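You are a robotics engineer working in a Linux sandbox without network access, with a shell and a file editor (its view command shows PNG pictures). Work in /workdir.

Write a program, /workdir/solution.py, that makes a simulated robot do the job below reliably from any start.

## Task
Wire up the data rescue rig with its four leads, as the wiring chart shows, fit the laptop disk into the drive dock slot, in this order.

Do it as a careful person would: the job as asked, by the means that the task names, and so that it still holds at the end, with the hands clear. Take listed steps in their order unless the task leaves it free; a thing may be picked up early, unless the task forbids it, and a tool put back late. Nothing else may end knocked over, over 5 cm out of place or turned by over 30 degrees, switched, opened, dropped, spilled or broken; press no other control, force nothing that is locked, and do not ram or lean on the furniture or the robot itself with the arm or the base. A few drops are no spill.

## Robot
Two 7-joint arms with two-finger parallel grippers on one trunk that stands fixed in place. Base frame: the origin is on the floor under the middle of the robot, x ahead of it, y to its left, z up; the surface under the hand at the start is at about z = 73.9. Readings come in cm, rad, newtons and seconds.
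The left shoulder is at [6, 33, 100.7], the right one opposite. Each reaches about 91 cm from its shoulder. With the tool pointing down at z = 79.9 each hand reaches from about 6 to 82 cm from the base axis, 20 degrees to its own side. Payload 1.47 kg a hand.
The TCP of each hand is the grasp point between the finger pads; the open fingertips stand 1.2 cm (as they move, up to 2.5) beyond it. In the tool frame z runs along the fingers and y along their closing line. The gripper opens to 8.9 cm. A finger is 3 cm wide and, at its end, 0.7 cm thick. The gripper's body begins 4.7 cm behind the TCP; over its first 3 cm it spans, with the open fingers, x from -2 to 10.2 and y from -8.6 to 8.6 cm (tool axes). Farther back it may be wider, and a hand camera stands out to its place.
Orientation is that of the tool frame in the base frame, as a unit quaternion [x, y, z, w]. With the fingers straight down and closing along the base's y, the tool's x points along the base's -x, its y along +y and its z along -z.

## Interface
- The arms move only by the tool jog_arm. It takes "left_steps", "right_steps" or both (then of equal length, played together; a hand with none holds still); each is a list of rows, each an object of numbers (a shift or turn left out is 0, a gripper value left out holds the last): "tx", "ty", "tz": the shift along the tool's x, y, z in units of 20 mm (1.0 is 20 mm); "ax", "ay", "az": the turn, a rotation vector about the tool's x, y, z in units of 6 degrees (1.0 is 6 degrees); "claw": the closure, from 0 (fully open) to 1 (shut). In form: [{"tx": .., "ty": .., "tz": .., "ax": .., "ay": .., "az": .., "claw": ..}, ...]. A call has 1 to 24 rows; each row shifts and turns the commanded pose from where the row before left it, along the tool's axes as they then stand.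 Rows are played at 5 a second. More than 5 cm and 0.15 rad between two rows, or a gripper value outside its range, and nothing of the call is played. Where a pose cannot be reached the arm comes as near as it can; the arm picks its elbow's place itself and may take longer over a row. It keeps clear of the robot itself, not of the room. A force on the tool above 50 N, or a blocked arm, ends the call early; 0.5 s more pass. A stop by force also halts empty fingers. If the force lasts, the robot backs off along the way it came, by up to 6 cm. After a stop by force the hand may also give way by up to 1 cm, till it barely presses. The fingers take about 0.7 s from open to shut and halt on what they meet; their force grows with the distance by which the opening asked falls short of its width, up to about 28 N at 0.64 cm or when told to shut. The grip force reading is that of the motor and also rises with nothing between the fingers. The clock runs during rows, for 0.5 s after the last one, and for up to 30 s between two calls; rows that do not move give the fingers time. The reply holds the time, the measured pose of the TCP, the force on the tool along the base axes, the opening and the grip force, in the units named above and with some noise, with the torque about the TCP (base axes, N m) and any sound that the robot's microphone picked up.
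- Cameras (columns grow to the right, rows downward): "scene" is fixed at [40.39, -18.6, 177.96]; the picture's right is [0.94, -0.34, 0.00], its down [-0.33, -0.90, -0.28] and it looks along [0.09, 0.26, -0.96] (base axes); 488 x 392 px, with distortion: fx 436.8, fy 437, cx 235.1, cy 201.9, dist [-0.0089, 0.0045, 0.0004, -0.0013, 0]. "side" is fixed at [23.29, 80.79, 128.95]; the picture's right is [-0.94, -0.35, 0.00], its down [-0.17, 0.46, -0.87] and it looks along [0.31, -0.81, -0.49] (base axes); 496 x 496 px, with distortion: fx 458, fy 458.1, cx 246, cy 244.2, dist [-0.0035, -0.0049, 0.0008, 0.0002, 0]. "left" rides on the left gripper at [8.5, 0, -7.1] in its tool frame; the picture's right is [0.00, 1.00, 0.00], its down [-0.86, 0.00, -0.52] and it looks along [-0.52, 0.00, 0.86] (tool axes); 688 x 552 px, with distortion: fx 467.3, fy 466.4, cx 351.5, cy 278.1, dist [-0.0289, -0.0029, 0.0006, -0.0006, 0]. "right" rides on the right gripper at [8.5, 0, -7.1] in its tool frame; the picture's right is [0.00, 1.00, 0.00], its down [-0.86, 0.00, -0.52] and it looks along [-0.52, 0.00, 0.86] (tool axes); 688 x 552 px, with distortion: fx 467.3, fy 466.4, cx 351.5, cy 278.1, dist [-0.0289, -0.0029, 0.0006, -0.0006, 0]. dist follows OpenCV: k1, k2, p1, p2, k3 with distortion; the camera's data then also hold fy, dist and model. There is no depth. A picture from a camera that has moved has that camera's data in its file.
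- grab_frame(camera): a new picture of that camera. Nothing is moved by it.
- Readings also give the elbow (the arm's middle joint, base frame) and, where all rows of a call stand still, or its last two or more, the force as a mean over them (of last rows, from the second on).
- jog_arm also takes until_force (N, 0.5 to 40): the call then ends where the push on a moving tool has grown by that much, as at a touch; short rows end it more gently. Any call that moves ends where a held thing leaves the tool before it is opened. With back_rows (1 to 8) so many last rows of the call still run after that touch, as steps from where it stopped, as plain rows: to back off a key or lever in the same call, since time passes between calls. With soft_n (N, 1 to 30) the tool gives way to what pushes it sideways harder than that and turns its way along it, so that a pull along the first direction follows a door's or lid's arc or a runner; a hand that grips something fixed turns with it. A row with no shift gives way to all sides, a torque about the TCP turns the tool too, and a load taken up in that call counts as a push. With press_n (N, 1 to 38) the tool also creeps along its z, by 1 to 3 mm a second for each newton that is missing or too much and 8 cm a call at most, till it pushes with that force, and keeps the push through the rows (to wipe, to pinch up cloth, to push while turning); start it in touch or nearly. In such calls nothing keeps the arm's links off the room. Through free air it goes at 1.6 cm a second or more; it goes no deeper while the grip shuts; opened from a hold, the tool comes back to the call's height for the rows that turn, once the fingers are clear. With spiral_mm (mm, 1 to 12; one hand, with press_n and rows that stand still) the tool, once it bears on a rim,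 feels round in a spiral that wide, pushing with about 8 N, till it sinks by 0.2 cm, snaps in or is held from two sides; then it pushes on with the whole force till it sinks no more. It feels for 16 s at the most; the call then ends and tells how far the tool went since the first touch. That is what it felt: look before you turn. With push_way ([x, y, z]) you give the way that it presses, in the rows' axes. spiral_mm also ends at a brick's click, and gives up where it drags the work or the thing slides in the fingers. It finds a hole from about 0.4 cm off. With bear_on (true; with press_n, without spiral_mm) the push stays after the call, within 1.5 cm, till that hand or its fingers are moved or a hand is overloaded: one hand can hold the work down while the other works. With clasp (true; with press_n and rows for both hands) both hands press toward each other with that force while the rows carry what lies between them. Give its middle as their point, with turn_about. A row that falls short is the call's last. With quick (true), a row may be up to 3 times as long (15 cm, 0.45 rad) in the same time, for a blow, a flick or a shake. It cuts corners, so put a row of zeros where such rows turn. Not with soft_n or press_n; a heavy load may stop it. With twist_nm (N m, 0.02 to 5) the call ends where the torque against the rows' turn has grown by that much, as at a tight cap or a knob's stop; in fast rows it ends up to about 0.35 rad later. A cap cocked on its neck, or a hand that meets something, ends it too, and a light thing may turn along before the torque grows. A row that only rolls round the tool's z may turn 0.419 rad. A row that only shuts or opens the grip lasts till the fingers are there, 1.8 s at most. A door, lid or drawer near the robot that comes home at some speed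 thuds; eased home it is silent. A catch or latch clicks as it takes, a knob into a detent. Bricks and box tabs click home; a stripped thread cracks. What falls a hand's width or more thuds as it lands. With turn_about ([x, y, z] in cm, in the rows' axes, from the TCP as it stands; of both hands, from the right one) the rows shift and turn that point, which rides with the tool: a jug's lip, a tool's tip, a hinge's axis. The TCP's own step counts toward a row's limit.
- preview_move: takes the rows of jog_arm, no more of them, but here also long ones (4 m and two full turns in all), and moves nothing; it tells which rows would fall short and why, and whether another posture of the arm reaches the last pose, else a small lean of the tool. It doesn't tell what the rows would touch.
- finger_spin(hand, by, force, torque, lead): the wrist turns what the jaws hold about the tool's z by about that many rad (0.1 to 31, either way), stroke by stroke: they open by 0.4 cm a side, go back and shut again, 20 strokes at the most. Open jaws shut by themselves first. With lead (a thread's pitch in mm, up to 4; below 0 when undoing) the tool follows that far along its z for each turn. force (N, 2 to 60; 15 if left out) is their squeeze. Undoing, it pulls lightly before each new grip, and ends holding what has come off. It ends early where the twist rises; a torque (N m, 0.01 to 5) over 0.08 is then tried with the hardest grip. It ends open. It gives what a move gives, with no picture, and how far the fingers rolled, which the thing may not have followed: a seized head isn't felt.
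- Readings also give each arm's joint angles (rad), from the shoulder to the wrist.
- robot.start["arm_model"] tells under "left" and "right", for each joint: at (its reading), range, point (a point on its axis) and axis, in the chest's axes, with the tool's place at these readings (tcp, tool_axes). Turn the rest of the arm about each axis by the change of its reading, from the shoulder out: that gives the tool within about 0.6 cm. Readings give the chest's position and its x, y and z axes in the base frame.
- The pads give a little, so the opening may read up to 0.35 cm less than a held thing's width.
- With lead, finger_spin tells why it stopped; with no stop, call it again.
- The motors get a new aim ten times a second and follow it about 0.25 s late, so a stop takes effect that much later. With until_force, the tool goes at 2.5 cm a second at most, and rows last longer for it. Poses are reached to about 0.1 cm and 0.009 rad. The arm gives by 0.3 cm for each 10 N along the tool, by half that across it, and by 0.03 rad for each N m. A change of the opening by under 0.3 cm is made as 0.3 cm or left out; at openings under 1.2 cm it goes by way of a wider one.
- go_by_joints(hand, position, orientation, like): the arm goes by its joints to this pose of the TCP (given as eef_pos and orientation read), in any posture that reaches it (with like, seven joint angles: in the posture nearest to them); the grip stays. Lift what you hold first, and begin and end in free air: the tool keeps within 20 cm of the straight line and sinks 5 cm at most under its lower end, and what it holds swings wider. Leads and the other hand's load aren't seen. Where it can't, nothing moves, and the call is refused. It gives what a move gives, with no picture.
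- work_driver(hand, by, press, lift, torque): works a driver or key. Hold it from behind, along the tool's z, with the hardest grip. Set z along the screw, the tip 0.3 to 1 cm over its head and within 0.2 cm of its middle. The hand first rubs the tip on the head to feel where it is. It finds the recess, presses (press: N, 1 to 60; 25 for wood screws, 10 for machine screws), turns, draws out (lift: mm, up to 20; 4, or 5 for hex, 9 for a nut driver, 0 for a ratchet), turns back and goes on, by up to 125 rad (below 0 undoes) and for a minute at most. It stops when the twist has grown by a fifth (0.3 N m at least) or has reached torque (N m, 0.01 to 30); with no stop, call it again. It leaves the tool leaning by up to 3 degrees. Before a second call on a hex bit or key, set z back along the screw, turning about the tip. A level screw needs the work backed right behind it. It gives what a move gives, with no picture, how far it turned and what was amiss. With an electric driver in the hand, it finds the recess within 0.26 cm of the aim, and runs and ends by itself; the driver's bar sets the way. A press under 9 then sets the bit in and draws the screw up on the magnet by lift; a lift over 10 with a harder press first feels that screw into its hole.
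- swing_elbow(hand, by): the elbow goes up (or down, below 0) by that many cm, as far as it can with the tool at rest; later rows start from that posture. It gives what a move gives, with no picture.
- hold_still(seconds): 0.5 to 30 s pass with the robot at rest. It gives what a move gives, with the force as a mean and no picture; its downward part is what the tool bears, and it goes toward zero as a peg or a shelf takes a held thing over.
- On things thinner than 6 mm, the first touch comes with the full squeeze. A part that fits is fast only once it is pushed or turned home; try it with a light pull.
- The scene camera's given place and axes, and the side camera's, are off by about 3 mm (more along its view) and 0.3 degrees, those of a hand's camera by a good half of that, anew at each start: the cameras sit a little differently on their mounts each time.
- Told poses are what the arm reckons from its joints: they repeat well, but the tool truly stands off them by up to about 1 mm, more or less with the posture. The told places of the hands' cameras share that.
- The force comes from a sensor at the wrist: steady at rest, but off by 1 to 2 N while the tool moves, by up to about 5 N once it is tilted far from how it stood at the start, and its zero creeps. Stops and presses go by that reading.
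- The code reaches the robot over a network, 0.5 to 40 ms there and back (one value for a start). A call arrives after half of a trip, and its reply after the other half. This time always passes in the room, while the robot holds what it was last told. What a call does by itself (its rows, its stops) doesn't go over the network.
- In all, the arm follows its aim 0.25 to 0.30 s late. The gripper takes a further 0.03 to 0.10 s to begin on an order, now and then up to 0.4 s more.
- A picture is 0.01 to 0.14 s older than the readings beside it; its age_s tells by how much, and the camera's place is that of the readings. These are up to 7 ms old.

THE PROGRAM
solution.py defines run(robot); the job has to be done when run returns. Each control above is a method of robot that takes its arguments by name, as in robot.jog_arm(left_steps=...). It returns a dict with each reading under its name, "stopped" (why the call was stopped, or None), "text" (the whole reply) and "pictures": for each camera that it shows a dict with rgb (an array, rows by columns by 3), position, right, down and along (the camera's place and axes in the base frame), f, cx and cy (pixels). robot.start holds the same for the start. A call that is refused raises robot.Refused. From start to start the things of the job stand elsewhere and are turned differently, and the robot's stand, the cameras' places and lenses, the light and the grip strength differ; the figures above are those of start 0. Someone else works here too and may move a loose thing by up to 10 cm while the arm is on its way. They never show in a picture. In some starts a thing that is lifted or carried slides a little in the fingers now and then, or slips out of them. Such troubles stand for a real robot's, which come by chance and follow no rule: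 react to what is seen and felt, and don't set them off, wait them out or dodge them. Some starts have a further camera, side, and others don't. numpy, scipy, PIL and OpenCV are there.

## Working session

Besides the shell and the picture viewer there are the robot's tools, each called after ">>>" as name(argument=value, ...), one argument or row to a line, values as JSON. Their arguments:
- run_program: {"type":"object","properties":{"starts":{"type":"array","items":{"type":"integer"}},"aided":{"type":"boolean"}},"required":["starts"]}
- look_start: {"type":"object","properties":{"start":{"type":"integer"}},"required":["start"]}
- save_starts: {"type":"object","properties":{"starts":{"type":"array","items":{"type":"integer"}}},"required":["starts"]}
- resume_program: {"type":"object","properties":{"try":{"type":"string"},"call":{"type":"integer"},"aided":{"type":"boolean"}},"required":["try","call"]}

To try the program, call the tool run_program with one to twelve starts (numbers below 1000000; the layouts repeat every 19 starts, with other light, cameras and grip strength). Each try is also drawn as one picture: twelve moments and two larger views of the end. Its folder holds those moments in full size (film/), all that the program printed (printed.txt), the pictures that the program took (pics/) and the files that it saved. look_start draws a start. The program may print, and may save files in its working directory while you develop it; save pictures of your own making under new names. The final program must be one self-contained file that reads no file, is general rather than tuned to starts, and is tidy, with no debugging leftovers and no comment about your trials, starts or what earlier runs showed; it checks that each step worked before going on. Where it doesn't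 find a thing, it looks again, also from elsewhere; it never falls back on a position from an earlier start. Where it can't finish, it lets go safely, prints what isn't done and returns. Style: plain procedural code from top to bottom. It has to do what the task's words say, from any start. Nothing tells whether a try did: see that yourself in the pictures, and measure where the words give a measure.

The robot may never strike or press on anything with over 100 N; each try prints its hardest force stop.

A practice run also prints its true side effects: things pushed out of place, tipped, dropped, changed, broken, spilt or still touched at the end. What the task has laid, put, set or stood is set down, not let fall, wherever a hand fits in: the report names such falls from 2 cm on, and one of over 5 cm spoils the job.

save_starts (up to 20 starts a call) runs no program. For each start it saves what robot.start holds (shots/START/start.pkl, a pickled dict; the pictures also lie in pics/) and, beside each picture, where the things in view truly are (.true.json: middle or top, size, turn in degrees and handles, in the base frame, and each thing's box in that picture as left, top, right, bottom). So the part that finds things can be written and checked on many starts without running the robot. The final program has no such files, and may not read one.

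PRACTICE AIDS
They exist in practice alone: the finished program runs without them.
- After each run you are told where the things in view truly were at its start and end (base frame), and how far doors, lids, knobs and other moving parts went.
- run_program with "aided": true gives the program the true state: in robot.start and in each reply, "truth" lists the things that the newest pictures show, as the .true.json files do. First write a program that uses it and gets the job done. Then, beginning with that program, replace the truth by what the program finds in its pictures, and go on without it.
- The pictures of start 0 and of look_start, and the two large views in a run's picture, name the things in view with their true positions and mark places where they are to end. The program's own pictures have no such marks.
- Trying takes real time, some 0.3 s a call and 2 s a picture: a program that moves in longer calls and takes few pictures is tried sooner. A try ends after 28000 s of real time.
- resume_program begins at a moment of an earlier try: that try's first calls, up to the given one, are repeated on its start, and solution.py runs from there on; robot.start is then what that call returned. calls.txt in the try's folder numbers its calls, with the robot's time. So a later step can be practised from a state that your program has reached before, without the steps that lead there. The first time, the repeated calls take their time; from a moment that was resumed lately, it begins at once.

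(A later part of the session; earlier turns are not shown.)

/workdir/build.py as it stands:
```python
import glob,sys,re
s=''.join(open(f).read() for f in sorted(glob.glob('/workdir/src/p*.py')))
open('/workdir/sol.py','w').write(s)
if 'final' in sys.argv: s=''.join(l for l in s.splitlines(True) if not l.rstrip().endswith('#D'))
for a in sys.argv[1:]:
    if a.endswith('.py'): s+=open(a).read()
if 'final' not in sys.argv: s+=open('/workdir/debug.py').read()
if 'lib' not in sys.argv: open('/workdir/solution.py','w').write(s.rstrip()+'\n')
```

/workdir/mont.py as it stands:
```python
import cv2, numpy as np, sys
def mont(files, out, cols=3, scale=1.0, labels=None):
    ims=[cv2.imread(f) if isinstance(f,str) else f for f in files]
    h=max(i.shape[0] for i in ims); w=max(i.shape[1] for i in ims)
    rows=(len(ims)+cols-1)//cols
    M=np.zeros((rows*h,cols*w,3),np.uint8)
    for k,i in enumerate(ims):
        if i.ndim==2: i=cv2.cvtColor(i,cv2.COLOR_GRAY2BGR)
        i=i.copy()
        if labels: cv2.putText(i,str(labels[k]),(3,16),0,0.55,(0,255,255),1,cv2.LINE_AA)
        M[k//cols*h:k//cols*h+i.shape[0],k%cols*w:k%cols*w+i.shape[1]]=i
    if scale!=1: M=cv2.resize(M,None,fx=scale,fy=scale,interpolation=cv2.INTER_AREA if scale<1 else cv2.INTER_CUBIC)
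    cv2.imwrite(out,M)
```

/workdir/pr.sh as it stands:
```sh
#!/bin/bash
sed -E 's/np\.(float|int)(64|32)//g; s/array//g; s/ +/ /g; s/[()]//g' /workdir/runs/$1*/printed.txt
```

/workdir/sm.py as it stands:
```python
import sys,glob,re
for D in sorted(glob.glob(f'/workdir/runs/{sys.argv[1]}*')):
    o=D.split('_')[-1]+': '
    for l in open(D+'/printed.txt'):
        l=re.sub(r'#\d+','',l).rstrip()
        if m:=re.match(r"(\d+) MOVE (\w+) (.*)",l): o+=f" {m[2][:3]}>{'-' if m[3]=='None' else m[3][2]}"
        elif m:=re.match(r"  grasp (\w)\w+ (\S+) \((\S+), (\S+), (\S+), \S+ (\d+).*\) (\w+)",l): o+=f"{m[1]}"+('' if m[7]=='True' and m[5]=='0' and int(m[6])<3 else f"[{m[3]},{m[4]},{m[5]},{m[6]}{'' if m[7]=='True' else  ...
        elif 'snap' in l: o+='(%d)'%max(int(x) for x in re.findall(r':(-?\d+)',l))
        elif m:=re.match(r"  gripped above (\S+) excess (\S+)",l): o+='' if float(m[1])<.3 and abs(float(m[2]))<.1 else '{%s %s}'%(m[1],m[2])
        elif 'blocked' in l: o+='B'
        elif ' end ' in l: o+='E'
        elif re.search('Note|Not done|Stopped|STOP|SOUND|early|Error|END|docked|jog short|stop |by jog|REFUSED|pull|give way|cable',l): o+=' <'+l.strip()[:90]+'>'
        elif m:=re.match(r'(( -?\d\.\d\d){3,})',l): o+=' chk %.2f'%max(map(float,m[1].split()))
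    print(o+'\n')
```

```bash
cd /workdir && ./pr.sh $(ls runs | tail -1) | cut -c1-250 | head -70
```

```text
#0#1 found blue [[ -0.97, -20.64], 39, 1.36]
 found red [[-11.36, 4.76], 12, 1.79, [-10.19, -0.11], 12, 1.74]
316 MOVE red None
#2 again [ 0.07 0.09 -0.34] 1.85 free [ 0.01 -0.04 1.43] 1.0
 grasp left -1 2.0, 0, 0, 1.5, 0, 5.8 False 0.4
#3 again [-0.03 0.05 -0.05] 1.81 free [ 0.21 -0.13 -7.04] 0.98
 gripped above 0.12 excess -0.01 28.2
#4 held [-0. 0.08 -4.91] 0.88 [349.69 386.86]
#5#6 found blue [[ -0.98, -20.64], 39, 1.33]
 found red [[-9.95, -0.62], -14, 1.74, [-8.09, 9.59], -1, 1.56]
355 MOVE red None
#7 again [ 0.06 0.06 -0.75] 1.71 free [ 0.02 0.01 -2.8 ] 1.0
 grasp left -1 2.0, 0, 0, 1.5, 0, 5.0 False 0.8
#8 again [-0.1 -0.01 -0.14] 1.63 free [ 0.23 -0.17 -5.45] 0.99
 gripped above 0.15 excess -0.01 27.9
#9 held [-0.01 0.02 -5.66] 0.96 [349.8 384.94]
#10#11 found blue [[ -1.07, -20.64], 39, 1.35]
 found red [[-8.13, 4.26], -1, 1.87, [-8.05, 9.6 ], -1, 1.54]
390 MOVE blue 'RESCUE COMPUTER', 'SOURCE'
#12 cable left [-11.97 -21.29 0.4 ] [-15.85 -7.84 0.4 ] 107 True
 gripped above 0.13 width 0.24
#13 found blue [[-10.61, -19.06], -40, 1.83]
 found red [[-8.14, 4.26], -1, 1.86, [-8.08, 9.6 ], -1, 1.51]
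426 MOVE blue 'RESCUE COMPUTER', 'SOURCE'
#14 again [-0.11 0.04 0.05] 1.87 free [ 0.05 -0.02 -3.64] 0.97
 grasp right -1 2.5, 0, 0, 1.5, 0, 6.9 True 0.2
#15 again [-0.01 0.08 -0.22] 1.85 free [ 0.1 -0.08 -1.68] 0.97
 gripped above 0.13 excess -0.03 28.0
#16 held [ 0.23 -0.1 -1.04] 0.87 [353.72 407.64]
#17 held [ 0.13 0.11 -4.94] 0.95 [354.11 408.32]
 socket [-0.08 0.19] 0.88
0.80:1 0.70:3 0.54:6 0.49:12 0.34:13 0.32:17 0.18:18 -0.17:17 snap [-16.7 0.3 0.2]
#18 found red [[-8.02, 4.12], -3, 1.8, [-7.97, 9.59], -1, 1.79]
480 MOVE red 'DRIVE DOCK', '12 V IN'
#19 again [-0.1 0.23 0.78] 1.88 free [ 0.08 -0.11 -0.52] 1.0
 grasp left -1 2.0, 0, 0, 1.5, 0, 3.9 True 0.5
#20 again [ 0.03 -0.03 -0.19] 1.83 free [ 0.23 -0.17 -5.91] 0.99
 gripped above 0.14 excess -0.01 27.8
#21 held [ 0.01 0.05 -4.33] 0.81 [349.47 388.5 ]
#22 held [ 0.24 -0.05 -3.81] 0.92 [349.93 392.17]
 socket [-0.06 0.05] 0.93
0.91:0 0.75:3 0.64:7 0.48:10 0.39:14 0.01:12 snap [-11.7 0.3 1.3]
#23 found red [[-6.31, 11.66], 33, 1.79]
526 MOVE red 'POWER UNIT', '12 V OUT'
#24 again [0.21 0.11 0.71] 1.77 free [-0.02 0.02 0.93] 1.0
 grasp left -1 2.0, 0, 0, 1.5, 0, 2.4 True 0.9
#25 again [-0.03 0.01 0.01] 1.76 free [ 0.13 -0.07 -5.04] 0.98
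 gripped above 0.15 excess -0.01 28.1
#26 held [-0.12 0.11 -3.95] 0.85 [349.84 384.99]
#27 held [ 0.07 -0.12 0.78] 0.89 [349.89 387.06]
 socket [0. 0.1] 0.94
1.03:-0 0.79:3 0.70:7 0.68:15 0.43:14 0.34:19 -0.03:14 snap [-14.3 0.2 -0.6]
#28 0.28 0.13#29 -0.04#30 0.28 0.22 0.20#31 0.14#32 0.27Not done: the disk is not in the dock

 END 8 594 
```

```bash
cd /workdir && sed -i "s/|REFUSED|pull'/|REFUSED|pull|give way|cable'/" sm.py && python build.py && cp -r src src_020
```

```text
(no output)
```

>>> run_program(
  starts=[76,77,78,79,80,81,82,83,84,85,86,87],
)

```text
start 76: the program ran to its end; ended at 595 s after 479 calls; force stops 0; side effects: none; picture: runs/020_start76/film.png
truly, at the start (base frame, cm): red power lead middle [38.6, 25.1, 75.0]; red power plug middle [47.1, 32.0, 75.3], turned -64.0 degrees; red power plug middle [49.3, 27.5, 75.3], turned -64.0 degrees; blue data lead middle [42.6, 2.2, 75.2]; blue data plug middle [51.8, 8.0, 75.2], turned -71.0 degrees; blue data plug middle [53.5, 3.3, 75.2], turned -70.0 degrees; yellow network lead middle [46.4, -0.9, 75.1]; yellow network plug middle [57.5, -3.9, 75.4], turned -118.0 degrees; yellow network plug middle [54.2, -8.3, 75.4], turned -115.0 degrees; black video lead middle [34.6, -23.2, 75.0]; black video plug middle [46.8, -16.0, 75.3], turned -80.0 degrees; black video plug middle [48.5, -25.8, 75.3], turned -80.0 degrees; laptop disk middle [43.0, 40.7, 80.4], turned -14.0 degrees; drive dock slot top [67.4, 23.1, 79.1], turned -89.0 degrees; drive stand middle [43.0, 40.7, 76.1], turned -14.0 degrees; return label middle [46.9, 67.0, 82.3], turned -89.0 degrees
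truly, at the end (base frame, cm): red power lead middle [50.7, 31.0, 77.1]; red power plug middle [60.6, 36.9, 79.2], turned -88.0 degrees; red power plug middle [60.9, 25.7, 79.2], turned -89.0 degrees; blue data lead middle [50.9, 14.8, 77.2]; blue data plug middle [61.0, 20.1, 79.2], turned -88.0 degrees; blue data plug middle [61.3, 10.2, 79.2], turned -89.0 degrees; yellow network lead middle [51.8, -11.5, 77.2]; yellow network plug middle [61.9, -5.4, 79.2], turned -88.0 degrees; yellow network plug middle [62.2, -17.1, 79.2], turned -89.0 degrees; black video lead middle [51.7, -16.4, 77.3]; black video plug middle [61.6, -0.2, 79.2], turned -88.0 degrees; black video plug middle [62.4, -32.1, 79.2], turned -89.0 degrees; laptop disk middle [67.4, 23.0, 84.1], turned -88.0 degrees; drive dock slot top [67.4, 23.1, 79.1], turned -89.0 degrees; drive stand middle [43.0, 40.7, 76.1], turned -14.0 degrees; return label middle [46.9, 67.0, 82.3], turned -89.0 degrees

start 77: the program ran to its end; ended at 581 s after 456 calls; force stops 0; side effects: none; picture: runs/020_start77/film.png
truly, at the start (base frame, cm): red power lead middle [35.7, 11.8, 74.9]; red power plug middle [46.6, 11.6, 75.1], turned -104.0 degrees; red power plug middle [45.3, 6.7, 75.2], turned -104.0 degrees; blue data lead middle [42.4, 3.0, 74.8]; blue data plug middle [52.3, -1.7, 75.0], turned -128.0 degrees; blue data plug middle [49.2, -5.6, 75.0], turned -128.0 degrees; yellow network lead middle [32.5, -26.4, 74.9]; yellow network plug middle [43.4, -24.2, 75.2], turned -92.0 degrees; yellow network plug middle [43.2, -29.2, 75.2], turned -92.0 degrees; black video lead middle [28.9, -44.8, 74.8]; black video plug middle [39.0, -34.9, 75.1], turned -66.0 degrees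; black video plug middle [43.0, -44.1, 75.1], turned -66.0 degrees; laptop disk middle [55.6, 27.5, 80.3], turned -26.0 degrees; drive dock slot top [64.3, 1.3, 79.0], turned -92.0 degrees; drive stand middle [55.6, 27.5, 75.9], turned -26.0 degrees; return label middle [46.8, 46.6, 82.1], turned -92.0 degrees
truly, at the end (base frame, cm): red power lead middle [48.1, 10.4, 77.0]; red power plug middle [58.5, 15.6, 79.1], turned -92.0 degrees; red power plug middle [58.0, 4.4, 79.0], turned -93.0 degrees; blue data lead middle [47.3, -5.7, 77.1]; blue data plug middle [57.7, -1.2, 79.0], turned -92.0 degrees; blue data plug middle [57.3, -11.1, 79.0], turned -93.0 degrees; yellow network lead middle [46.3, -32.1, 77.0]; yellow network plug middle [56.8, -26.7, 79.0], turned -92.0 degrees; yellow network plug middle [56.3, -38.4, 79.0], turned -93.0 degrees; black video lead middle [45.9, -37.0, 77.1]; black video plug middle [56.8, -21.5, 79.1], turned -92.0 degrees; black video plug middle [55.5, -53.4, 79.0], turned -93.0 degrees; laptop disk middle [64.3, 1.3, 83.9], turned -92.0 degrees; drive dock slot top [64.3, 1.3, 79.0], turned -92.0 degrees; return label middle [46.8, 46.6, 82.1], turned -92.0 degrees; label feeder middle [51.9, 46.4, 78.3], turned -92.0 degrees

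start 78: the program ran to its end; ended at 665 s after 524 calls; force stops 0; side effects: none; picture: runs/020_start78/film.png
truly, at the start (base frame, cm): red power lead middle [37.8, 4.1, 73.6]; red power plug middle [46.3, 10.9, 73.9], turned -65.0 degrees; red power plug middle [48.4, 6.3, 73.9], turned -67.0 degrees; blue data lead middle [38.9, -5.6, 73.6]; blue data plug middle [48.4, 0.4, 73.8], turned -69.0 degrees; blue data plug middle [49.5, -4.3, 73.8], turned -69.0 degrees; yellow network lead middle [38.4, -30.5, 73.7]; yellow network plug middle [48.6, -26.0, 74.0], turned -79.0 degrees; yellow network plug middle [49.5, -31.0, 74.0], turned -79.0 degrees; black video lead middle [26.9, -37.1, 73.6]; black video plug middle [41.1, -36.0, 73.9], turned -107.0 degrees; black video plug middle [38.2, -45.6, 73.9], turned -106.0 degrees; laptop disk middle [55.5, 27.6, 79.0], turned 19.0 degrees; drive dock slot top [65.5, 4.2, 77.7], turned -96.0 degrees; drive stand middle [55.5, 27.6, 74.7], turned 19.0 degrees; return label middle [51.2, 50.5, 80.9], turned -96.0 degrees
truly, at the end (base frame, cm): red power lead middle [50.1, 14.4, 75.8]; red power plug middle [60.7, 18.8, 77.8], turned -97.0 degrees; red power plug middle [59.5, 7.7, 77.8], turned -97.0 degrees; blue data lead middle [48.1, -1.6, 75.9]; blue data plug middle [58.8, 2.1, 77.8], turned -97.0 degrees; blue data plug middle [57.7, -7.8, 77.8], turned -97.0 degrees; yellow network lead middle [45.3, -27.9, 75.7]; yellow network plug middle [56.1, -23.3, 77.8], turned -96.0 degrees; yellow network plug middle [54.8, -34.9, 77.8], turned -97.0 degrees; black video lead middle [44.5, -32.8, 75.9]; black video plug middle [56.5, -18.1, 77.8], turned -96.0 degrees; black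 video plug middle [53.0, -49.8, 77.8], turned -97.0 degrees; laptop disk middle [65.5, 4.1, 82.7], turned -97.0 degrees; drive dock slot top [65.5, 4.2, 77.7], turned -96.0 degrees; return label middle [51.2, 50.5, 80.9], turned -96.0 degrees; drive stand middle [55.5, 27.7, 74.7], turned 19.0 degrees

start 79: the program ran to its end; ended at 547 s after 459 calls; force stops 0; side effects: none; picture: runs/020_start79/film.png
truly, at the start (base frame, cm): red power lead middle [42.1, 28.7, 74.7]; red power plug middle [52.1, 24.4, 75.0], turned -127.0 degrees; red power plug middle [49.1, 20.4, 75.0], turned -127.0 degrees; blue data lead middle [41.9, 8.6, 74.7]; blue data plug middle [51.8, 13.2, 74.9], turned -78.0 degrees; blue data plug middle [52.9, 8.3, 74.9], turned -78.0 degrees; yellow network lead middle [38.9, -6.2, 74.8]; yellow network plug middle [49.3, -2.4, 75.1], turned -83.0 degrees; yellow network plug middle [49.9, -7.4, 75.1], turned -83.0 degrees; black video lead middle [27.3, -24.4, 74.6]; black video plug middle [41.5, -24.6, 75.0], turned -111.0 degrees; black video plug middle [37.9, -33.9, 75.0], turned -111.0 degrees; laptop disk middle [56.8, 40.4, 80.1], turned 24.0 degrees; drive dock slot top [66.4, 12.1, 78.8], turned -94.0 degrees; drive stand middle [56.8, 40.4, 75.8], turned 24.0 degrees; return label middle [50.5, 58.0, 82.0], turned -94.0 degrees
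truly, at the end (base frame, cm): red power lead middle [50.6, 21.8, 76.9]; red power plug middle [61.1, 26.6, 78.9], turned -95.0 degrees; red power plug middle [60.2, 15.4, 78.9], turned -95.0 degrees; blue data lead middle [49.2, 5.7, 77.0]; blue data plug middle [59.8, 9.8, 78.9], turned -95.0 degrees; blue data plug middle [59.0, 0.0, 78.9], turned -95.0 degrees; yellow network lead middle [47.3, -20.6, 76.9]; yellow network plug middle [58.0, -15.6, 78.9], turned -94.0 degrees; yellow network plug middle [57.1, -27.3, 78.9], turned -95.0 degrees; black video lead middle [46.7, -25.5, 76.9]; black video plug middle [58.2, -10.4, 78.9], turned -94.0 degrees; black video plug middle [55.7, -42.2, 78.9], turned -96.0 degrees; laptop disk middle [66.4, 12.1, 83.8], turned -94.0 degrees; drive dock slot top [66.4, 12.1, 78.8], turned -94.0 degrees; return label middle [50.5, 58.0, 82.0], turned -94.0 degrees; drive stand middle [56.8, 40.4, 75.8], turned 24.0 degrees

start 80: the program ran to its end; ended at 706 s after 554 calls; force stops 0; side effects: none; picture: runs/020_start80/film.png
truly, at the start (base frame, cm): red power lead middle [39.0, 23.2, 75.2]; red power plug middle [49.8, 21.8, 75.5], turned -111.0 degrees; red power plug middle [48.0, 17.1, 75.5], turned -111.0 degrees; blue data lead middle [45.4, -4.0, 75.2]; blue data plug middle [56.3, -3.4, 75.4], turned -100.0 degrees; blue data plug middle [55.4, -8.3, 75.4], turned -100.0 degrees; yellow network lead middle [45.9, -15.9, 75.3]; yellow network plug middle [57.0, -17.0, 75.6], turned -109.0 degrees; yellow network plug middle [55.4, -21.7, 75.6], turned -109.0 degrees; black video lead middle [44.3, -41.5, 75.2]; black video plug middle [51.9, -29.5, 75.5], turned -53.0 degrees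; black video plug middle [57.9, -37.5, 75.5], turned -53.0 degrees; laptop disk middle [40.1, 33.6, 80.7], turned -24.0 degrees; drive dock slot top [65.2, 11.4, 79.3], turned -85.0 degrees; drive stand middle [40.1, 33.6, 76.3], turned -24.0 degrees
truly, at the end (base frame, cm): red power lead middle [48.0, 18.4, 77.4]; red power plug middle [57.6, 24.8, 79.4], turned -85.0 degrees; red power plug middle [58.5, 13.7, 79.4], turned -85.0 degrees; blue data lead middle [49.2, 2.3, 77.5]; blue data plug middle [59.0, 8.1, 79.4], turned -85.0 degrees; blue data plug middle [59.8, -1.8, 79.4], turned -85.0 degrees; yellow network lead middle [51.6, -24.0, 77.4]; yellow network plug middle [61.4, -17.3, 79.4], turned -85.0 degrees; yellow network plug middle [62.4, -29.0, 79.4], turned -85.0 degrees; black video lead middle [51.8, -28.9, 77.5]; black video plug middle [60.7, -12.1, 79.4], turned -85.0 degrees; black video plug middle [63.4, -43.9, 79.4], turned -86.0 degrees; laptop disk middle [65.2, 11.4, 84.3], turned -85.0 degrees; drive dock slot top [65.2, 11.4, 79.3], turned -85.0 degrees; drive stand middle [40.1, 33.6, 76.3], turned -24.0 degrees; return label middle [42.1, 54.1, 82.5], turned -85.0 degrees
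truly, parts that move: teal mailer right inner wall turns from 90 (shut) to 0 (open) degrees: -0 at the start, -0 to -0 on the way, -0 at the end

start 81: the program ran to its end; ended at 519 s after 419 calls; force stops 0; side effects: none; picture: runs/020_start81/film.png
truly, at the start (base frame, cm): red power lead middle [42.1, 17.3, 74.2]; red power plug middle [52.1, 21.6, 74.5], turned -80.0 degrees; red power plug middle [52.9, 16.7, 74.5], turned -80.0 degrees; blue data lead middle [39.4, -8.9, 74.1]; blue data plug middle [49.3, -4.3, 74.4], turned -78.0 degrees; blue data plug middle [50.3, -9.2, 74.4], turned -78.0 degrees; yellow network lead middle [37.1, -25.3, 74.2]; yellow network plug middle [47.8, -22.4, 74.6], turned -88.0 degrees; yellow network plug middle [48.0, -27.4, 74.6], turned -88.0 degrees; black video lead middle [35.1, -40.9, 74.1]; black video plug middle [48.3, -35.7, 74.4], turned -89.0 degrees; black video plug middle [48.4, -45.7, 74.4], turned -89.0 degrees; laptop disk middle [38.0, 29.4, 79.6], turned -22.0 degrees; drive dock slot top [64.2, 8.6, 78.3], turned -94.0 degrees; drive stand middle [38.0, 29.4, 75.2], turned -22.0 degrees; return label middle [47.8, 54.3, 81.4], turned -94.0 degrees
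truly, at the end (base frame, cm): red power lead middle [48.3, 18.1, 76.4]; red power plug middle [58.7, 23.0, 78.4], turned -94.0 degrees; red power plug middle [58.0, 11.9, 78.4], turned -94.0 degrees; blue data lead middle [47.0, 2.0, 76.3]; blue data plug middle [57.6, 6.3, 78.4], turned -93.0 degrees; blue data plug middle [56.9, -3.6, 78.3], turned -94.0 degrees; yellow network lead middle [45.5, -24.3, 76.3]; yellow network plug middle [56.1, -19.2, 78.4], turned -94.0 degrees; yellow network plug middle [55.4, -30.9, 78.4], turned -94.0 degrees; black video lead middle [44.9, -29.3, 76.4]; black video plug middle [56.3, -14.0, 78.4], turned -93.0 degrees; black video plug middle [54.2, -45.8, 78.4], turned -94.0 degrees; laptop disk middle [64.2, 8.7, 83.3], turned -94.0 degrees; drive dock slot top [64.2, 8.6, 78.3], turned -94.0 degrees; drive stand middle [38.0, 29.4, 75.2], turned -22.0 degrees; return label middle [47.8, 54.3, 81.4], turned -94.0 degrees

start 82: the program ran to its end; ended at 550 s after 445 calls; force stops 0; side effects: none; picture: runs/020_start82/film.png
truly, at the start (base frame, cm): red power lead middle [48.3, 22.8, 74.5]; red power plug middle [58.5, 26.7, 74.8], turned -82.0 degrees; red power plug middle [59.2, 21.8, 74.8], turned -82.0 degrees; blue data lead middle [47.6, 5.6, 74.5]; blue data plug middle [57.3, 0.6, 74.7], turned -131.0 degrees; blue data plug middle [54.0, -3.2, 74.7], turned -131.0 degrees; yellow network lead middle [44.9, -15.0, 74.5]; yellow network plug middle [55.8, -12.7, 74.9], turned -92.0 degrees; yellow network plug middle [55.7, -17.7, 74.9], turned -91.0 degrees; black video lead middle [34.0, -26.7, 74.4]; black video plug middle [48.0, -24.3, 74.7], turned -101.0 degrees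; black video plug middle [46.1, -34.2, 74.7], turned -101.0 degrees; laptop disk middle [50.8, 39.2, 79.9], turned 5.0 degrees; drive dock slot top [72.3, 13.3, 78.6], turned -97.0 degrees; drive stand middle [50.8, 39.2, 75.6], turned 5.0 degrees
truly, at the end (base frame, cm): red power lead middle [56.9, 23.6, 76.7]; red power plug middle [67.5, 27.9, 78.7], turned -97.0 degrees; red power plug middle [66.2, 16.8, 78.7], turned -97.0 degrees; blue data lead middle [54.8, 7.5, 76.7]; blue data plug middle [65.5, 11.3, 78.7], turned -97.0 degrees; blue data plug middle [64.4, 1.5, 78.7], turned -97.0 degrees; yellow network lead middle [51.8, -18.6, 76.6]; yellow network plug middle [62.7, -14.1, 78.7], turned -97.0 degrees; yellow network plug middle [61.3, -25.7, 78.7], turned -97.0 degrees; black video lead middle [51.0, -23.5, 76.7]; black video plug middle [63.1, -8.9, 78.7], turned -97.0 degrees; black video plug middle [59.3, -40.5, 78.7], turned -97.0 degrees; laptop disk middle [72.3, 13.3, 83.6], turned -97.0 degrees; drive dock slot top [72.3, 13.3, 78.6], turned -97.0 degrees; drive stand middle [50.7, 39.2, 75.6], turned 5.0 degrees; return label middle [58.3, 59.8, 81.7], turned -97.0 degrees

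start 83: the program ran to its end; ended at 717 s after 561 calls; force stops 0; side effects: none; picture: runs/020_start83/film.png
truly, at the start (base frame, cm): red power lead middle [28.1, 18.7, 75.0]; red power plug middle [38.7, 21.2, 75.3], turned -90.0 degrees; red power plug middle [38.7, 16.2, 75.3], turned -90.0 degrees; blue data lead middle [42.5, 14.4, 75.0]; blue data plug middle [50.8, 21.7, 75.2], turned -66.0 degrees; blue data plug middle [52.8, 17.1, 75.2], turned -66.0 degrees; yellow network lead middle [45.6, -12.6, 75.1]; yellow network plug middle [53.1, -4.4, 75.4], turned -56.0 degrees; yellow network plug middle [56.0, -8.5, 75.4], turned -56.0 degrees; black video lead middle [35.7, -29.5, 75.0]; black video plug middle [44.9, -18.7, 75.3], turned -61.0 degrees; black video plug middle [49.7, -27.4, 75.3], turned -61.0 degrees; laptop disk middle [38.8, 40.8, 80.5], turned 35.0 degrees; drive dock slot top [62.8, 20.6, 79.1], turned -84.0 degrees; drive stand middle [38.8, 40.8, 76.1], turned 35.0 degrees
truly, at the end (base frame, cm): red power lead middle [45.5, 27.1, 77.2]; red power plug middle [54.9, 33.8, 79.2], turned -83.0 degrees; red power plug middle [56.1, 22.6, 79.2], turned -84.0 degrees; blue data lead middle [47.2, 10.5, 77.3]; blue data plug middle [56.7, 17.0, 79.2], turned -83.0 degrees; blue data plug middle [57.8, 7.2, 79.2], turned -84.0 degrees; yellow network lead middle [50.3, -15.2, 77.2]; yellow network plug middle [59.8, -8.3, 79.2], turned -83.0 degrees; yellow network plug middle [61.1, -19.9, 79.2], turned -84.0 degrees; black video lead middle [50.6, -20.1, 77.3]; black video plug middle [59.0, -3.1, 79.2], turned -83.0 degrees; black video plug middle [62.6, -34.8, 79.2], turned -84.0 degrees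; laptop disk middle [62.8, 20.5, 84.1], turned -83.0 degrees; drive dock slot top [62.8, 20.6, 79.1], turned -84.0 degrees; drive stand middle [38.8, 40.8, 76.1], turned 35.0 degrees; return label middle [38.6, 62.6, 82.3], turned -84.0 degrees

start 84: the program ran to its end; ended at 640 s after 502 calls; force stops 0; side effects: none; picture: runs/020_start84/film.png
truly, at the start (base frame, cm): red power lead middle [45.8, 17.2, 74.3]; red power plug middle [56.6, 19.0, 74.6], turned -94.0 degrees; red power plug middle [56.3, 14.1, 74.6], turned -94.0 degrees; blue data lead middle [41.2, 4.3, 74.3]; blue data plug middle [49.3, 11.7, 74.5], turned -61.0 degrees; blue data plug middle [51.8, 7.3, 74.5], turned -61.0 degrees; yellow network lead middle [43.4, -18.5, 74.3]; yellow network plug middle [54.4, -17.4, 74.7], turned -98.0 degrees; yellow network plug middle [53.8, -22.4, 74.7], turned -98.0 degrees; black video lead middle [38.2, -30.5, 74.3]; black video plug middle [51.7, -26.1, 74.6], turned -93.0 degrees; black video plug middle [51.3, -36.1, 74.6], turned -93.0 degrees; laptop disk middle [49.1, 36.7, 79.7], turned 18.0 degrees; drive dock slot top [67.3, 14.1, 78.4], turned -91.0 degrees; drive stand middle [49.1, 36.7, 75.4], turned 18.0 degrees
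truly, at the end (base frame, cm): red power lead middle [50.8, 22.7, 76.5]; red power plug middle [61.0, 28.2, 78.5], turned -91.0 degrees; red power plug middle [60.9, 17.0, 78.5], turned -90.0 degrees; blue data lead middle [50.5, 6.5, 76.6]; blue data plug middle [60.8, 11.4, 78.5], turned -90.0 degrees; blue data plug middle [60.7, 1.5, 78.5], turned -91.0 degrees; yellow network lead middle [50.4, -19.8, 76.4]; yellow network plug middle [60.7, -14.1, 78.5], turned -90.0 degrees; yellow network plug middle [60.6, -25.8, 78.5], turned -91.0 degrees; black video lead middle [50.1, -24.7, 76.5]; black video plug middle [60.5, -8.9, 78.5], turned -90.0 degrees; black video plug middle [60.2, -40.8, 78.5], turned -91.0 degrees; laptop disk middle [67.2, 14.2, 83.4], turned -91.0 degrees; drive dock slot top [67.3, 14.1, 78.4], turned -91.0 degrees; drive stand middle [49.0, 36.7, 75.4], turned 18.0 degrees; return label middle [48.4, 58.9, 81.6], turned -91.0 degrees

start 85: the program ran to its end; ended at 579 s after 460 calls; force stops 0; side effects: none; picture: runs/020_start85/film.png
truly, at the start (base frame, cm): red power lead middle [38.8, 30.7, 74.5]; red power plug middle [49.9, 31.6, 74.8], turned -109.0 degrees; red power plug middle [48.3, 26.9, 74.8], turned -109.0 degrees; blue data lead middle [38.5, 21.0, 74.5]; blue data plug middle [48.5, 16.7, 74.7], turned -126.0 degrees; blue data plug middle [45.6, 12.6, 74.7], turned -126.0 degrees; yellow network lead middle [38.9, -14.6, 74.8]; yellow network plug middle [47.5, -7.2, 74.9], turned -64.0 degrees; yellow network plug middle [49.6, -11.9, 74.9], turned -61.0 degrees; black video lead middle [34.7, -17.3, 74.5]; black video plug middle [48.4, -20.1, 74.8], turned -117.0 degrees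; black video plug middle [43.8, -28.0, 74.8], turned -118.0 degrees; laptop disk middle [36.1, 36.2, 79.9], turned -5.0 degrees; drive dock slot top [62.3, 16.8, 78.6], turned -95.0 degrees; drive stand middle [36.1, 36.2, 75.6], turned -5.0 degrees
truly, at the end (base frame, cm): red power lead middle [46.6, 25.2, 76.7]; red power plug middle [57.0, 31.2, 78.7], turned -94.0 degrees; red power plug middle [56.1, 20.1, 78.7], turned -95.0 degrees; blue data lead middle [45.0, 10.4, 76.8]; blue data plug middle [55.6, 14.5, 78.7], turned -94.0 degrees; blue data plug middle [54.8, 4.6, 78.7], turned -95.0 degrees; yellow network lead middle [43.0, -15.8, 76.7]; yellow network plug middle [53.7, -11.0, 78.7], turned -95.0 degrees; yellow network plug middle [52.7, -22.6, 78.7], turned -96.0 degrees; black video lead middle [42.3, -20.8, 76.7]; black video plug middle [53.9, -5.7, 78.7], turned -94.0 degrees; black video plug middle [51.3, -37.5, 78.7], turned -95.0 degrees; laptop disk middle [62.3, 16.7, 83.6], turned -95.0 degrees; drive dock slot top [62.3, 16.8, 78.6], turned -95.0 degrees; drive stand middle [36.1, 36.3, 75.6], turned -5.0 degrees; return label middle [46.6, 62.7, 81.8], turned -95.0 degrees

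start 86: the program ran to its end; ended at 566 s after 447 calls; force stops 0; side effects: none; picture: runs/020_start86/film.png
truly, at the start (base frame, cm): red power lead middle [40.9, 24.5, 74.3]; red power plug middle [51.1, 28.3, 74.6], turned -83.0 degrees; red power plug middle [51.8, 23.4, 74.6], turned -83.0 degrees; blue data lead middle [42.9, 5.6, 74.2]; blue data plug middle [52.1, 11.5, 74.5], turned -70.0 degrees; blue data plug middle [53.8, 6.8, 74.5], turned -70.0 degrees; yellow network lead middle [38.8, -12.5, 74.3]; yellow network plug middle [49.8, -14.4, 74.7], turned -113.0 degrees; yellow network plug middle [47.8, -19.0, 74.7], turned -113.0 degrees; black video lead middle [28.3, -35.3, 74.2]; black video plug middle [38.9, -26.0, 74.5], turned -69.0 degrees; black video plug middle [42.4, -35.3, 74.5], turned -69.0 degrees; laptop disk middle [45.0, 41.9, 79.7], turned 28.0 degrees; drive dock slot top [63.6, 16.1, 78.4], turned -92.0 degrees; drive stand middle [45.0, 41.9, 75.3], turned 28.0 degrees; wiring chart middle [83.1, 0.9, 91.1], turned -87.0 degrees
truly, at the end (base frame, cm): red power lead middle [47.4, 25.0, 76.5]; red power plug middle [57.7, 30.3, 78.5], turned -92.0 degrees; red power plug middle [57.3, 19.1, 78.5], turned -92.0 degrees; blue data lead middle [46.7, 8.9, 76.5]; blue data plug middle [57.1, 13.5, 78.5], turned -92.0 degrees; blue data plug middle [56.7, 3.6, 78.5], turned -92.0 degrees; yellow network lead middle [45.9, -17.5, 76.4]; yellow network plug middle [56.4, -12.0, 78.5], turned -91.0 degrees; yellow network plug middle [56.0, -23.7, 78.5], turned -92.0 degrees; black video lead middle [45.5, -22.4, 76.5]; black video plug middle [56.4, -6.8, 78.5], turned -91.0 degrees; black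 video plug middle [55.2, -38.7, 78.5], turned -92.0 degrees; laptop disk middle [63.7, 16.1, 83.4], turned -92.0 degrees; drive dock slot top [63.6, 16.1, 78.4], turned -92.0 degrees; drive stand middle [44.8, 41.9, 75.3], turned 28.0 degrees; return label middle [45.8, 61.2, 81.5], turned -92.0 degrees

start 87: the program ran to its end; ended at 677 s after 530 calls; force stops 0; side effects: none; picture: runs/020_start87/film.png
truly, at the start (base frame, cm): red power lead middle [42.2, 16.1, 74.3]; red power plug middle [52.1, 20.7, 74.6], turned -78.0 degrees; red power plug middle [53.2, 15.8, 74.6], turned -78.0 degrees; blue data lead middle [43.7, 2.7, 74.4]; blue data plug middle [53.2, 8.0, 74.5], turned -73.0 degrees; blue data plug middle [54.6, 3.2, 74.5], turned -73.0 degrees; yellow network lead middle [37.2, -1.8, 74.4]; yellow network plug middle [47.8, -4.6, 74.8], turned -120.0 degrees; yellow network plug middle [45.6, -9.1, 74.7], turned -118.0 degrees; black video lead middle [41.1, -27.3, 74.3]; black video plug middle [55.2, -28.9, 74.6], turned -117.0 degrees; black video plug middle [50.7, -37.8, 74.6], turned -117.0 degrees; laptop disk middle [55.8, 38.4, 79.8], turned -1.0 degrees; drive dock slot top [69.7, 15.7, 78.4], turned -92.0 degrees; drive stand middle [55.8, 38.4, 75.4], turned -1.0 degrees; return label middle [51.5, 60.7, 81.6], turned -92.0 degrees
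truly, at the end (base frame, cm): red power lead middle [53.4, 24.5, 76.5]; red power plug middle [63.7, 29.9, 78.5], turned -91.0 degrees; red power plug middle [63.4, 18.7, 78.5], turned -92.0 degrees; blue data lead middle [52.9, 7.5, 76.5]; blue data plug middle [63.2, 13.1, 78.5], turned -92.0 degrees; blue data plug middle [62.9, 3.2, 78.5], turned -92.0 degrees; yellow network lead middle [52.4, -17.1, 76.5]; yellow network plug middle [62.7, -12.4, 78.6], turned -92.0 degrees; yellow network plug middle [62.4, -24.1, 78.5], turned -92.0 degrees; black video lead middle [51.9, -23.0, 76.5]; black video plug middle [62.6, -7.2, 78.5], turned -91.0 degrees; black video plug middle [61.8, -39.1, 78.5], turned -92.0 degrees; laptop disk middle [69.7, 15.8, 83.4], turned -92.0 degrees; drive dock slot top [69.7, 15.7, 78.4], turned -92.0 degrees; drive stand middle [55.8, 38.4, 75.4], turned -1.0 degrees; return label middle [51.5, 60.7, 81.6], turned -92.0 degrees
```

```bash
cd /workdir; python sm.py 020
```

```text
start76:  bla>Sr(16) bla>-r[2.0,0,0,0 aside] yel>Br(11) yel>Rl(12) bla>Rr(15) blu>Dl(17) blu>Rr(11) red>Dl(12) red>Pl(11) chk 0.36 <docked [0.   0.   0.07] 0.79> <END 8 595>

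start77:  bla>Sr(14) bla>-r[2.0,0,0,0 aside] yel>Br(11) yel>Rr(12) bla>Rr(22) blu>Rr(13) blu>Dr(12) red>Dl(21) red>Pl(12) chk 0.37 <docked [ 0.   -0.01 -0.01] 0.79> <END 8 581>

start78:  bla>Sr(12) bla>-r[2.5,0,0,0 aside] yel>Br(13) yel>Rr(12) bla>Rr(28) red>-l[2.0,0,0,0 aside] red>-l[2.0,0,0,0 aside] blu>Rl(11) blu>Dl(11) red>Dl(16) red>Pl(14) chk 0.29 <docked [-0.    0.07 -0.03] 0.77> <END 8 665>

start79:  bla>Sr(11) bla>-r[2.0,0,0,0 aside] yel>Br(11) yel>Rl(13) bla>Rr(14) blu>Rr(12) blu>Dl(10) red>Dl(17) red>Pl(10) chk 0.35 <docked [-0.   -0.01 -0.02] 0.77> <END 8 547>

start80:  bla>Sr(12) bla>-r[2.0,0,0,0 aside] yel>Br(18) yel>Rr[2.5,22,0,0 aside] yel>Rr(10) bla>Rr(18) blu>Dr[2.0,22,0,0 aside] blu>Rr(13) blu>Dl(10) red>Dl(10) red>PlB(19) chk 0.34 <docked [ 0.    0.01 -0.13] 0.76> <END 8 706>

start81:  bla>Sr(13) yel>Br(10) yel>Rr(11) bla>Rr(13) blu>Dr(15) blu>Rr(17) red>Dl(12) red>Pl(19) chk 0.34 <docked [ 0.    0.03 -0.01] 0.76> <END 8 519>

start82:  bla>Sr(26) bla>-r[2.0,0,0,0 aside] yel>Br(11) yel>Rr(10) bla>Rr(20) blu>Dr(12) blu>Rr(13) red>Dl(11) red>Pl(13) chk 0.35 <docked [ 0.    0.02 -0.03] 0.78> <END 8 550>

start83:  bla>Sr(17) bla>-r[3.2,10,0,0 aside] yel>Br(11) yel>Rl(11) bla>Rr(16) red>-l[2.0,0,0,0 aside] red>-l[2.5,10,0,14 aside] blu>Rl[2.0,22,0,0 aside] blu>Rl(14) blu>Dl(13) red>Dl(16) red>Pl(18) chk 0.33 <docked [ 0.   -0.01 -0.  ] 0.77> <END 8 717>

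start84:  bla>Sr(11) bla>-r[2.5,10,0,2 aside] yel>Br(10) yel>Rr(15) bla>Rr(18) red>-l[2.0,0,0,2 aside] blu>Rl(13) blu>Dl(13) red>Pl(11) red>Dl(13) chk 0.32 <STOP jog_arm stopped in row 7 (left hand): the held thing left the tool; the commanded pos> <jog short stopped in row 7 (left hand): the held thing left the tool; the commanded pose i> <Note: something slipped from the left hand> <docked [ 0.    0.43 -0.03] 0.21> <docked [ 0.    0.08 -0.13] 0.72> <END 8 640>

start85:  bla>Sr(23) bla>-r[2.5,0,0,0 aside] yel>Br(11) yel>Rl(11) bla>Rr(17) blu>Rl(13) blu>Dl(16) red>Dl(17) red>Pl(21) chk 0.35 <docked [ 0.   -0.05 -0.12] 0.74> <END 8 579>

start86:  bla>Sr(15) bla>-r[2.0,0,0,0 aside] yel>Br(11) yel>Rr(15) bla>Rr(21) blu>Rl(11) blu>Dl(14) red>Dl(22) red>Pl(20) chk 0.29 <docked [ 0.    0.06 -0.04] 0.79> <END 8 566>

start87:  bla>Sr(15) yel>Br(13) yel>Rl[0.2,-22,0,0 aside] <jog short None [-1.21  0.11 -2.46]> yel>Rr(18) bla>Rr(18) blu>Dl(11) red>-l[2.0,0,0,0 aside] red>-l[2.0,0,0,0 aside] blu>R <cable left [-12.36 -21.66   0.4 ] [-15.77  -8.08   0.4 ] 111 True> blu>Rr(12) red>Dl(13) red>Pl(9) chk 0.34 <docked [0.   0.07 0.  ] 0.78> <END 8 677>
```

```bash
cd /workdir && grep -l "left the tool" runs/*/printed.txt; grep -h -B3 -A3 "LOST" runs/*/printed.txt | cut -c1-200 | head -40; ./pr.sh 020_start84 | tail -18 | cut -c1-260; ./pr.sh 009_start26 | tail -12 | cut -c1-260; ls runs/009_start26/film; python -c "
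from mont import mont;import glob
f=sorted(glob.glob('runs/009_start26/pics/*.png'));mont(f[-5:]+sorted(glob.glob('runs/009_start26/film/*'))[-1:],'v/a.png',3,.8)"
```

```text
runs/009_start28/printed.txt
runs/010_start25/printed.txt
runs/012_start49/printed.txt
runs/020_start84/printed.txt
#6  held disk [ 0.04  0.3  -0.12  2.35 -0.24  3.66] 0.72
  STOP jog_arm stopped in row 5 (left hand): the held thing left the tool; the commanded pose is now the measured one
  jog short stopped in row 5 (left hand): the held thing left the tool; the commanded pose is now the measured one [-0.02  0.01 -1.74]
22.6 LOST lift [-0.02  0.01  7.17] 0.0
#7#8  disk again [ 0.11  0.02 -0.06  0.    0.   -0.06] 0.8
30.3 gripped 6.98
#9  held disk [ 0.04  0.29 -0.17  2.27 -0.38  3.16] 0.73
 socket [0.12 0.02] 0.97
0.99:2 0.83:7 0.66:8 0.52:13 0.16:10 snap [-9.5 0.1 0.2]
#61 0.32 0.16#62 0.04#63 0.26 0.27 0.24#64 0.15#65 0.29#66 disk again [ 0.07 -0.15 -0.1 0. 0. -0.03] 0.8
#67 held disk [ 0.16 -0.11 -0.49] 0.69
 STOP jog_arm stopped in row 7 left hand: the held thing left the tool; the commanded pose is now the measured one
 jog short stopped in row 7 left hand: the held thing left the tool; the commanded pose is now the measured one [ 0.02 -0.06 -2.87]
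Note: something slipped from the left hand
#68 docked [ 0. 0.43 -0.03] 0.21
#69#70disk [45.89 34.91 76.34] [48.87 36.35 74.98] 107.9 0.79
#71 disk again [ 0.25 -0.2 -0.19 0. 0. 0.04] 0.8
#72 held disk [ 0.01 -0.01 -0.47] 0.73
#73 held disk [ 0.02 -2.37 0.68] 0.72
#74 held disk [ 0.03 0. -0.33] 0.72
#75 held disk [-0.33 0.01 1.97] 0.63
 disk down [-0.25 0.06 0.12]
#76 docked [ 0. 0.08 -0.13] 0.72

 END 8 640 
#74 held [-0.05 -0. 0.06 -0. -1.86 0.06] 0.92 2.08
#75 held [-0.07 -0.01 0.04 0. -0.85 0.01] 0.89 2.08
 socket [0.07 0.16] 0.89
0.84:2 0.65:8 0.53:11 0.24:12 0.01:13 snap [-13. -2.4 1.3]
#76 disk again [ 0.17 -0.29 -0.15 0. 0. -0.05] 0.81
#77 held disk [ 0.01 0.18 -0.09 1.39 -0.28 1.89] 0.79
#78 held disk [-0.03 0.2 -0.01 1.51 0.38 2.12] 0.82
#79 held disk [-0.32 0.62 0.53 5.88 -0.81 5.48] -0.05
 disk down [ 0.02 -0.04 4.01] [ 0.8 0.1 -0.2]
 disk down [ 0.05 -0.06 4.01] [-1.8 0.8 6.7] .0, 0.0], [-0.0002, 0.0, 1.0]]

 END 8 626 
00_0s.png
01_24s.png
02_63s.png
03_85s.png
04_109s.png
05_153s.png
06_192s.png
07_271s.png
08_336s.png
09_415s.png
10_572s.png
11_626s.png
```

View /workdir/v/a.png

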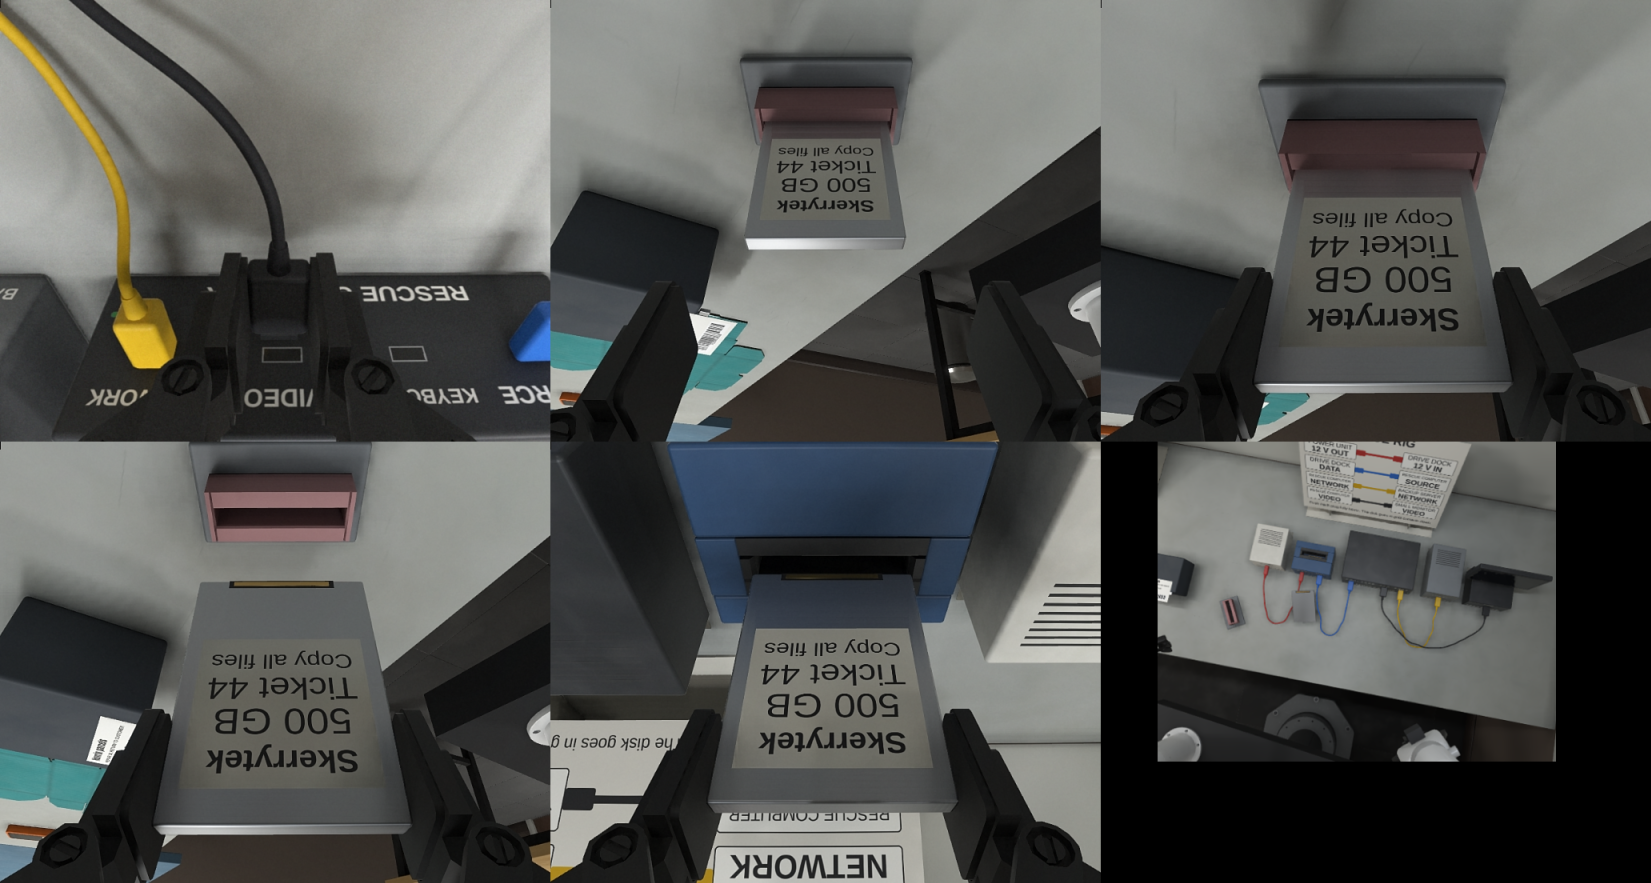

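```bash
cd /workdir && for r in 009_start28 012_start49; do ./pr.sh $r | grep -B3 -A3 "STOP.*left the tool" | cut -c1-200; echo; done; for d in runs/01[1-3]* runs/020*; do echo -n "${d:5} "; ./pr.sh ${d:5} | grep "held disk" | sed -E 's/.*held disk \[ ?\S+ (\S+) .*/\1/' | tr '\n' ' '; echo; done | awk '{m=0; for(i=2;i<=NF;i++) if ($i+0<-0.3||$i+0>0.3) m=1; if(m) print}'; grep -h -E "slid|slipped" runs/01[1-3]*/printed.txt runs/020*/printed.txt | sed 's/#[0-9]*//g' | sort | uniq -c
```

```text
#71 found yellow [[ -6.36, -19.4 ], 36, 1.47]
#72 disk again [ 0.08 -0.05 -0.04 0. 0. 0.05] 0.79
#73 held disk [ 0.19 0.29 -0.07 2.3 -0.23 3.2 ] 0.73
 STOP jog_arm stopped in row 5 left hand: the held thing left the tool; the commanded pose is now the measured one
 jog short stopped in row 5 left hand: the held thing left the tool; the commanded pose is now the measured one [-0.11 -0.08 -1.8 ]
#74 held disk [ 1.37 1.55 0.82 12.4 -18.21 7.74] 0.15
#75 held disk [-2.09 1.64 1.53 15.08 0.75 12.28] 0.17

 gripped above 0.20 excess 0.03 27.9
#44 held [ 1.39 -0.74 -17.64] 0.54 [348.19 390.74]
 carry at 6.4
 STOP jog_arm stopped in row 4 right hand: the held thing left the tool; the commanded pose is now the measured one
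 jog short stopped in row 4 right hand: the held thing left the tool; the commanded pose is now the measured one [-0.27 -0.25 -0.95]
 STOP go_by_joints stopped right hand: the held thing left the tool; the commanded pose is now the measured one
 stop stopped right hand: the held thing left the tool; the commanded pose is now the measured one [56.85 -2.26 81.41] [57.13 0.03 81.22] [ 7.2 10.4 -10.7]
Note: the right arm was held up on its way
 STOP go_by_joints stopped right hand: the held thing left the tool; the commanded pose is now the measured one
 stop stopped right hand: the held thing left the tool; the commanded pose is now the measured one [54.95 -3.66 81.19] [56.41 -0.14 81.21] [ 14.1 12.4 -12.4]
Note: the right arm was held up on its way
 jog short None [-0.36 -0.92 0.07]
--
#62 again [ 0.24 -0.01 0.92] 1.52 free [-0.36 0.38 3.21] 0.85
 gripped above 0.15 excess 0.00 28.1
#63 held [ 0.99 -0.35 -8.78] 0.5 [352.05 405.06]
 STOP go_by_joints stopped right hand: the held thing left the tool; the commanded pose is now the measured one
 stop stopped right hand: the held thing left the tool; the commanded pose is now the measured one [ 58.88 -12.45 79.84] [ 55.21 -12.31 80.72] [ 2.1 1.4 -0.5]
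Note: the right arm was held up on its way
#64 found yellow [[ -5.54, -23.07], -2, 1.57]

011_start43 -0.08 -1.99 0. 0.01 
012_start51 -0. 0. -0.63 0. 
020_start84 -0.11 -0.01 -2.37 0. 0.01 
      1 Note: something slipped from the left hand
      1 Note: something slipped from the right hand
```

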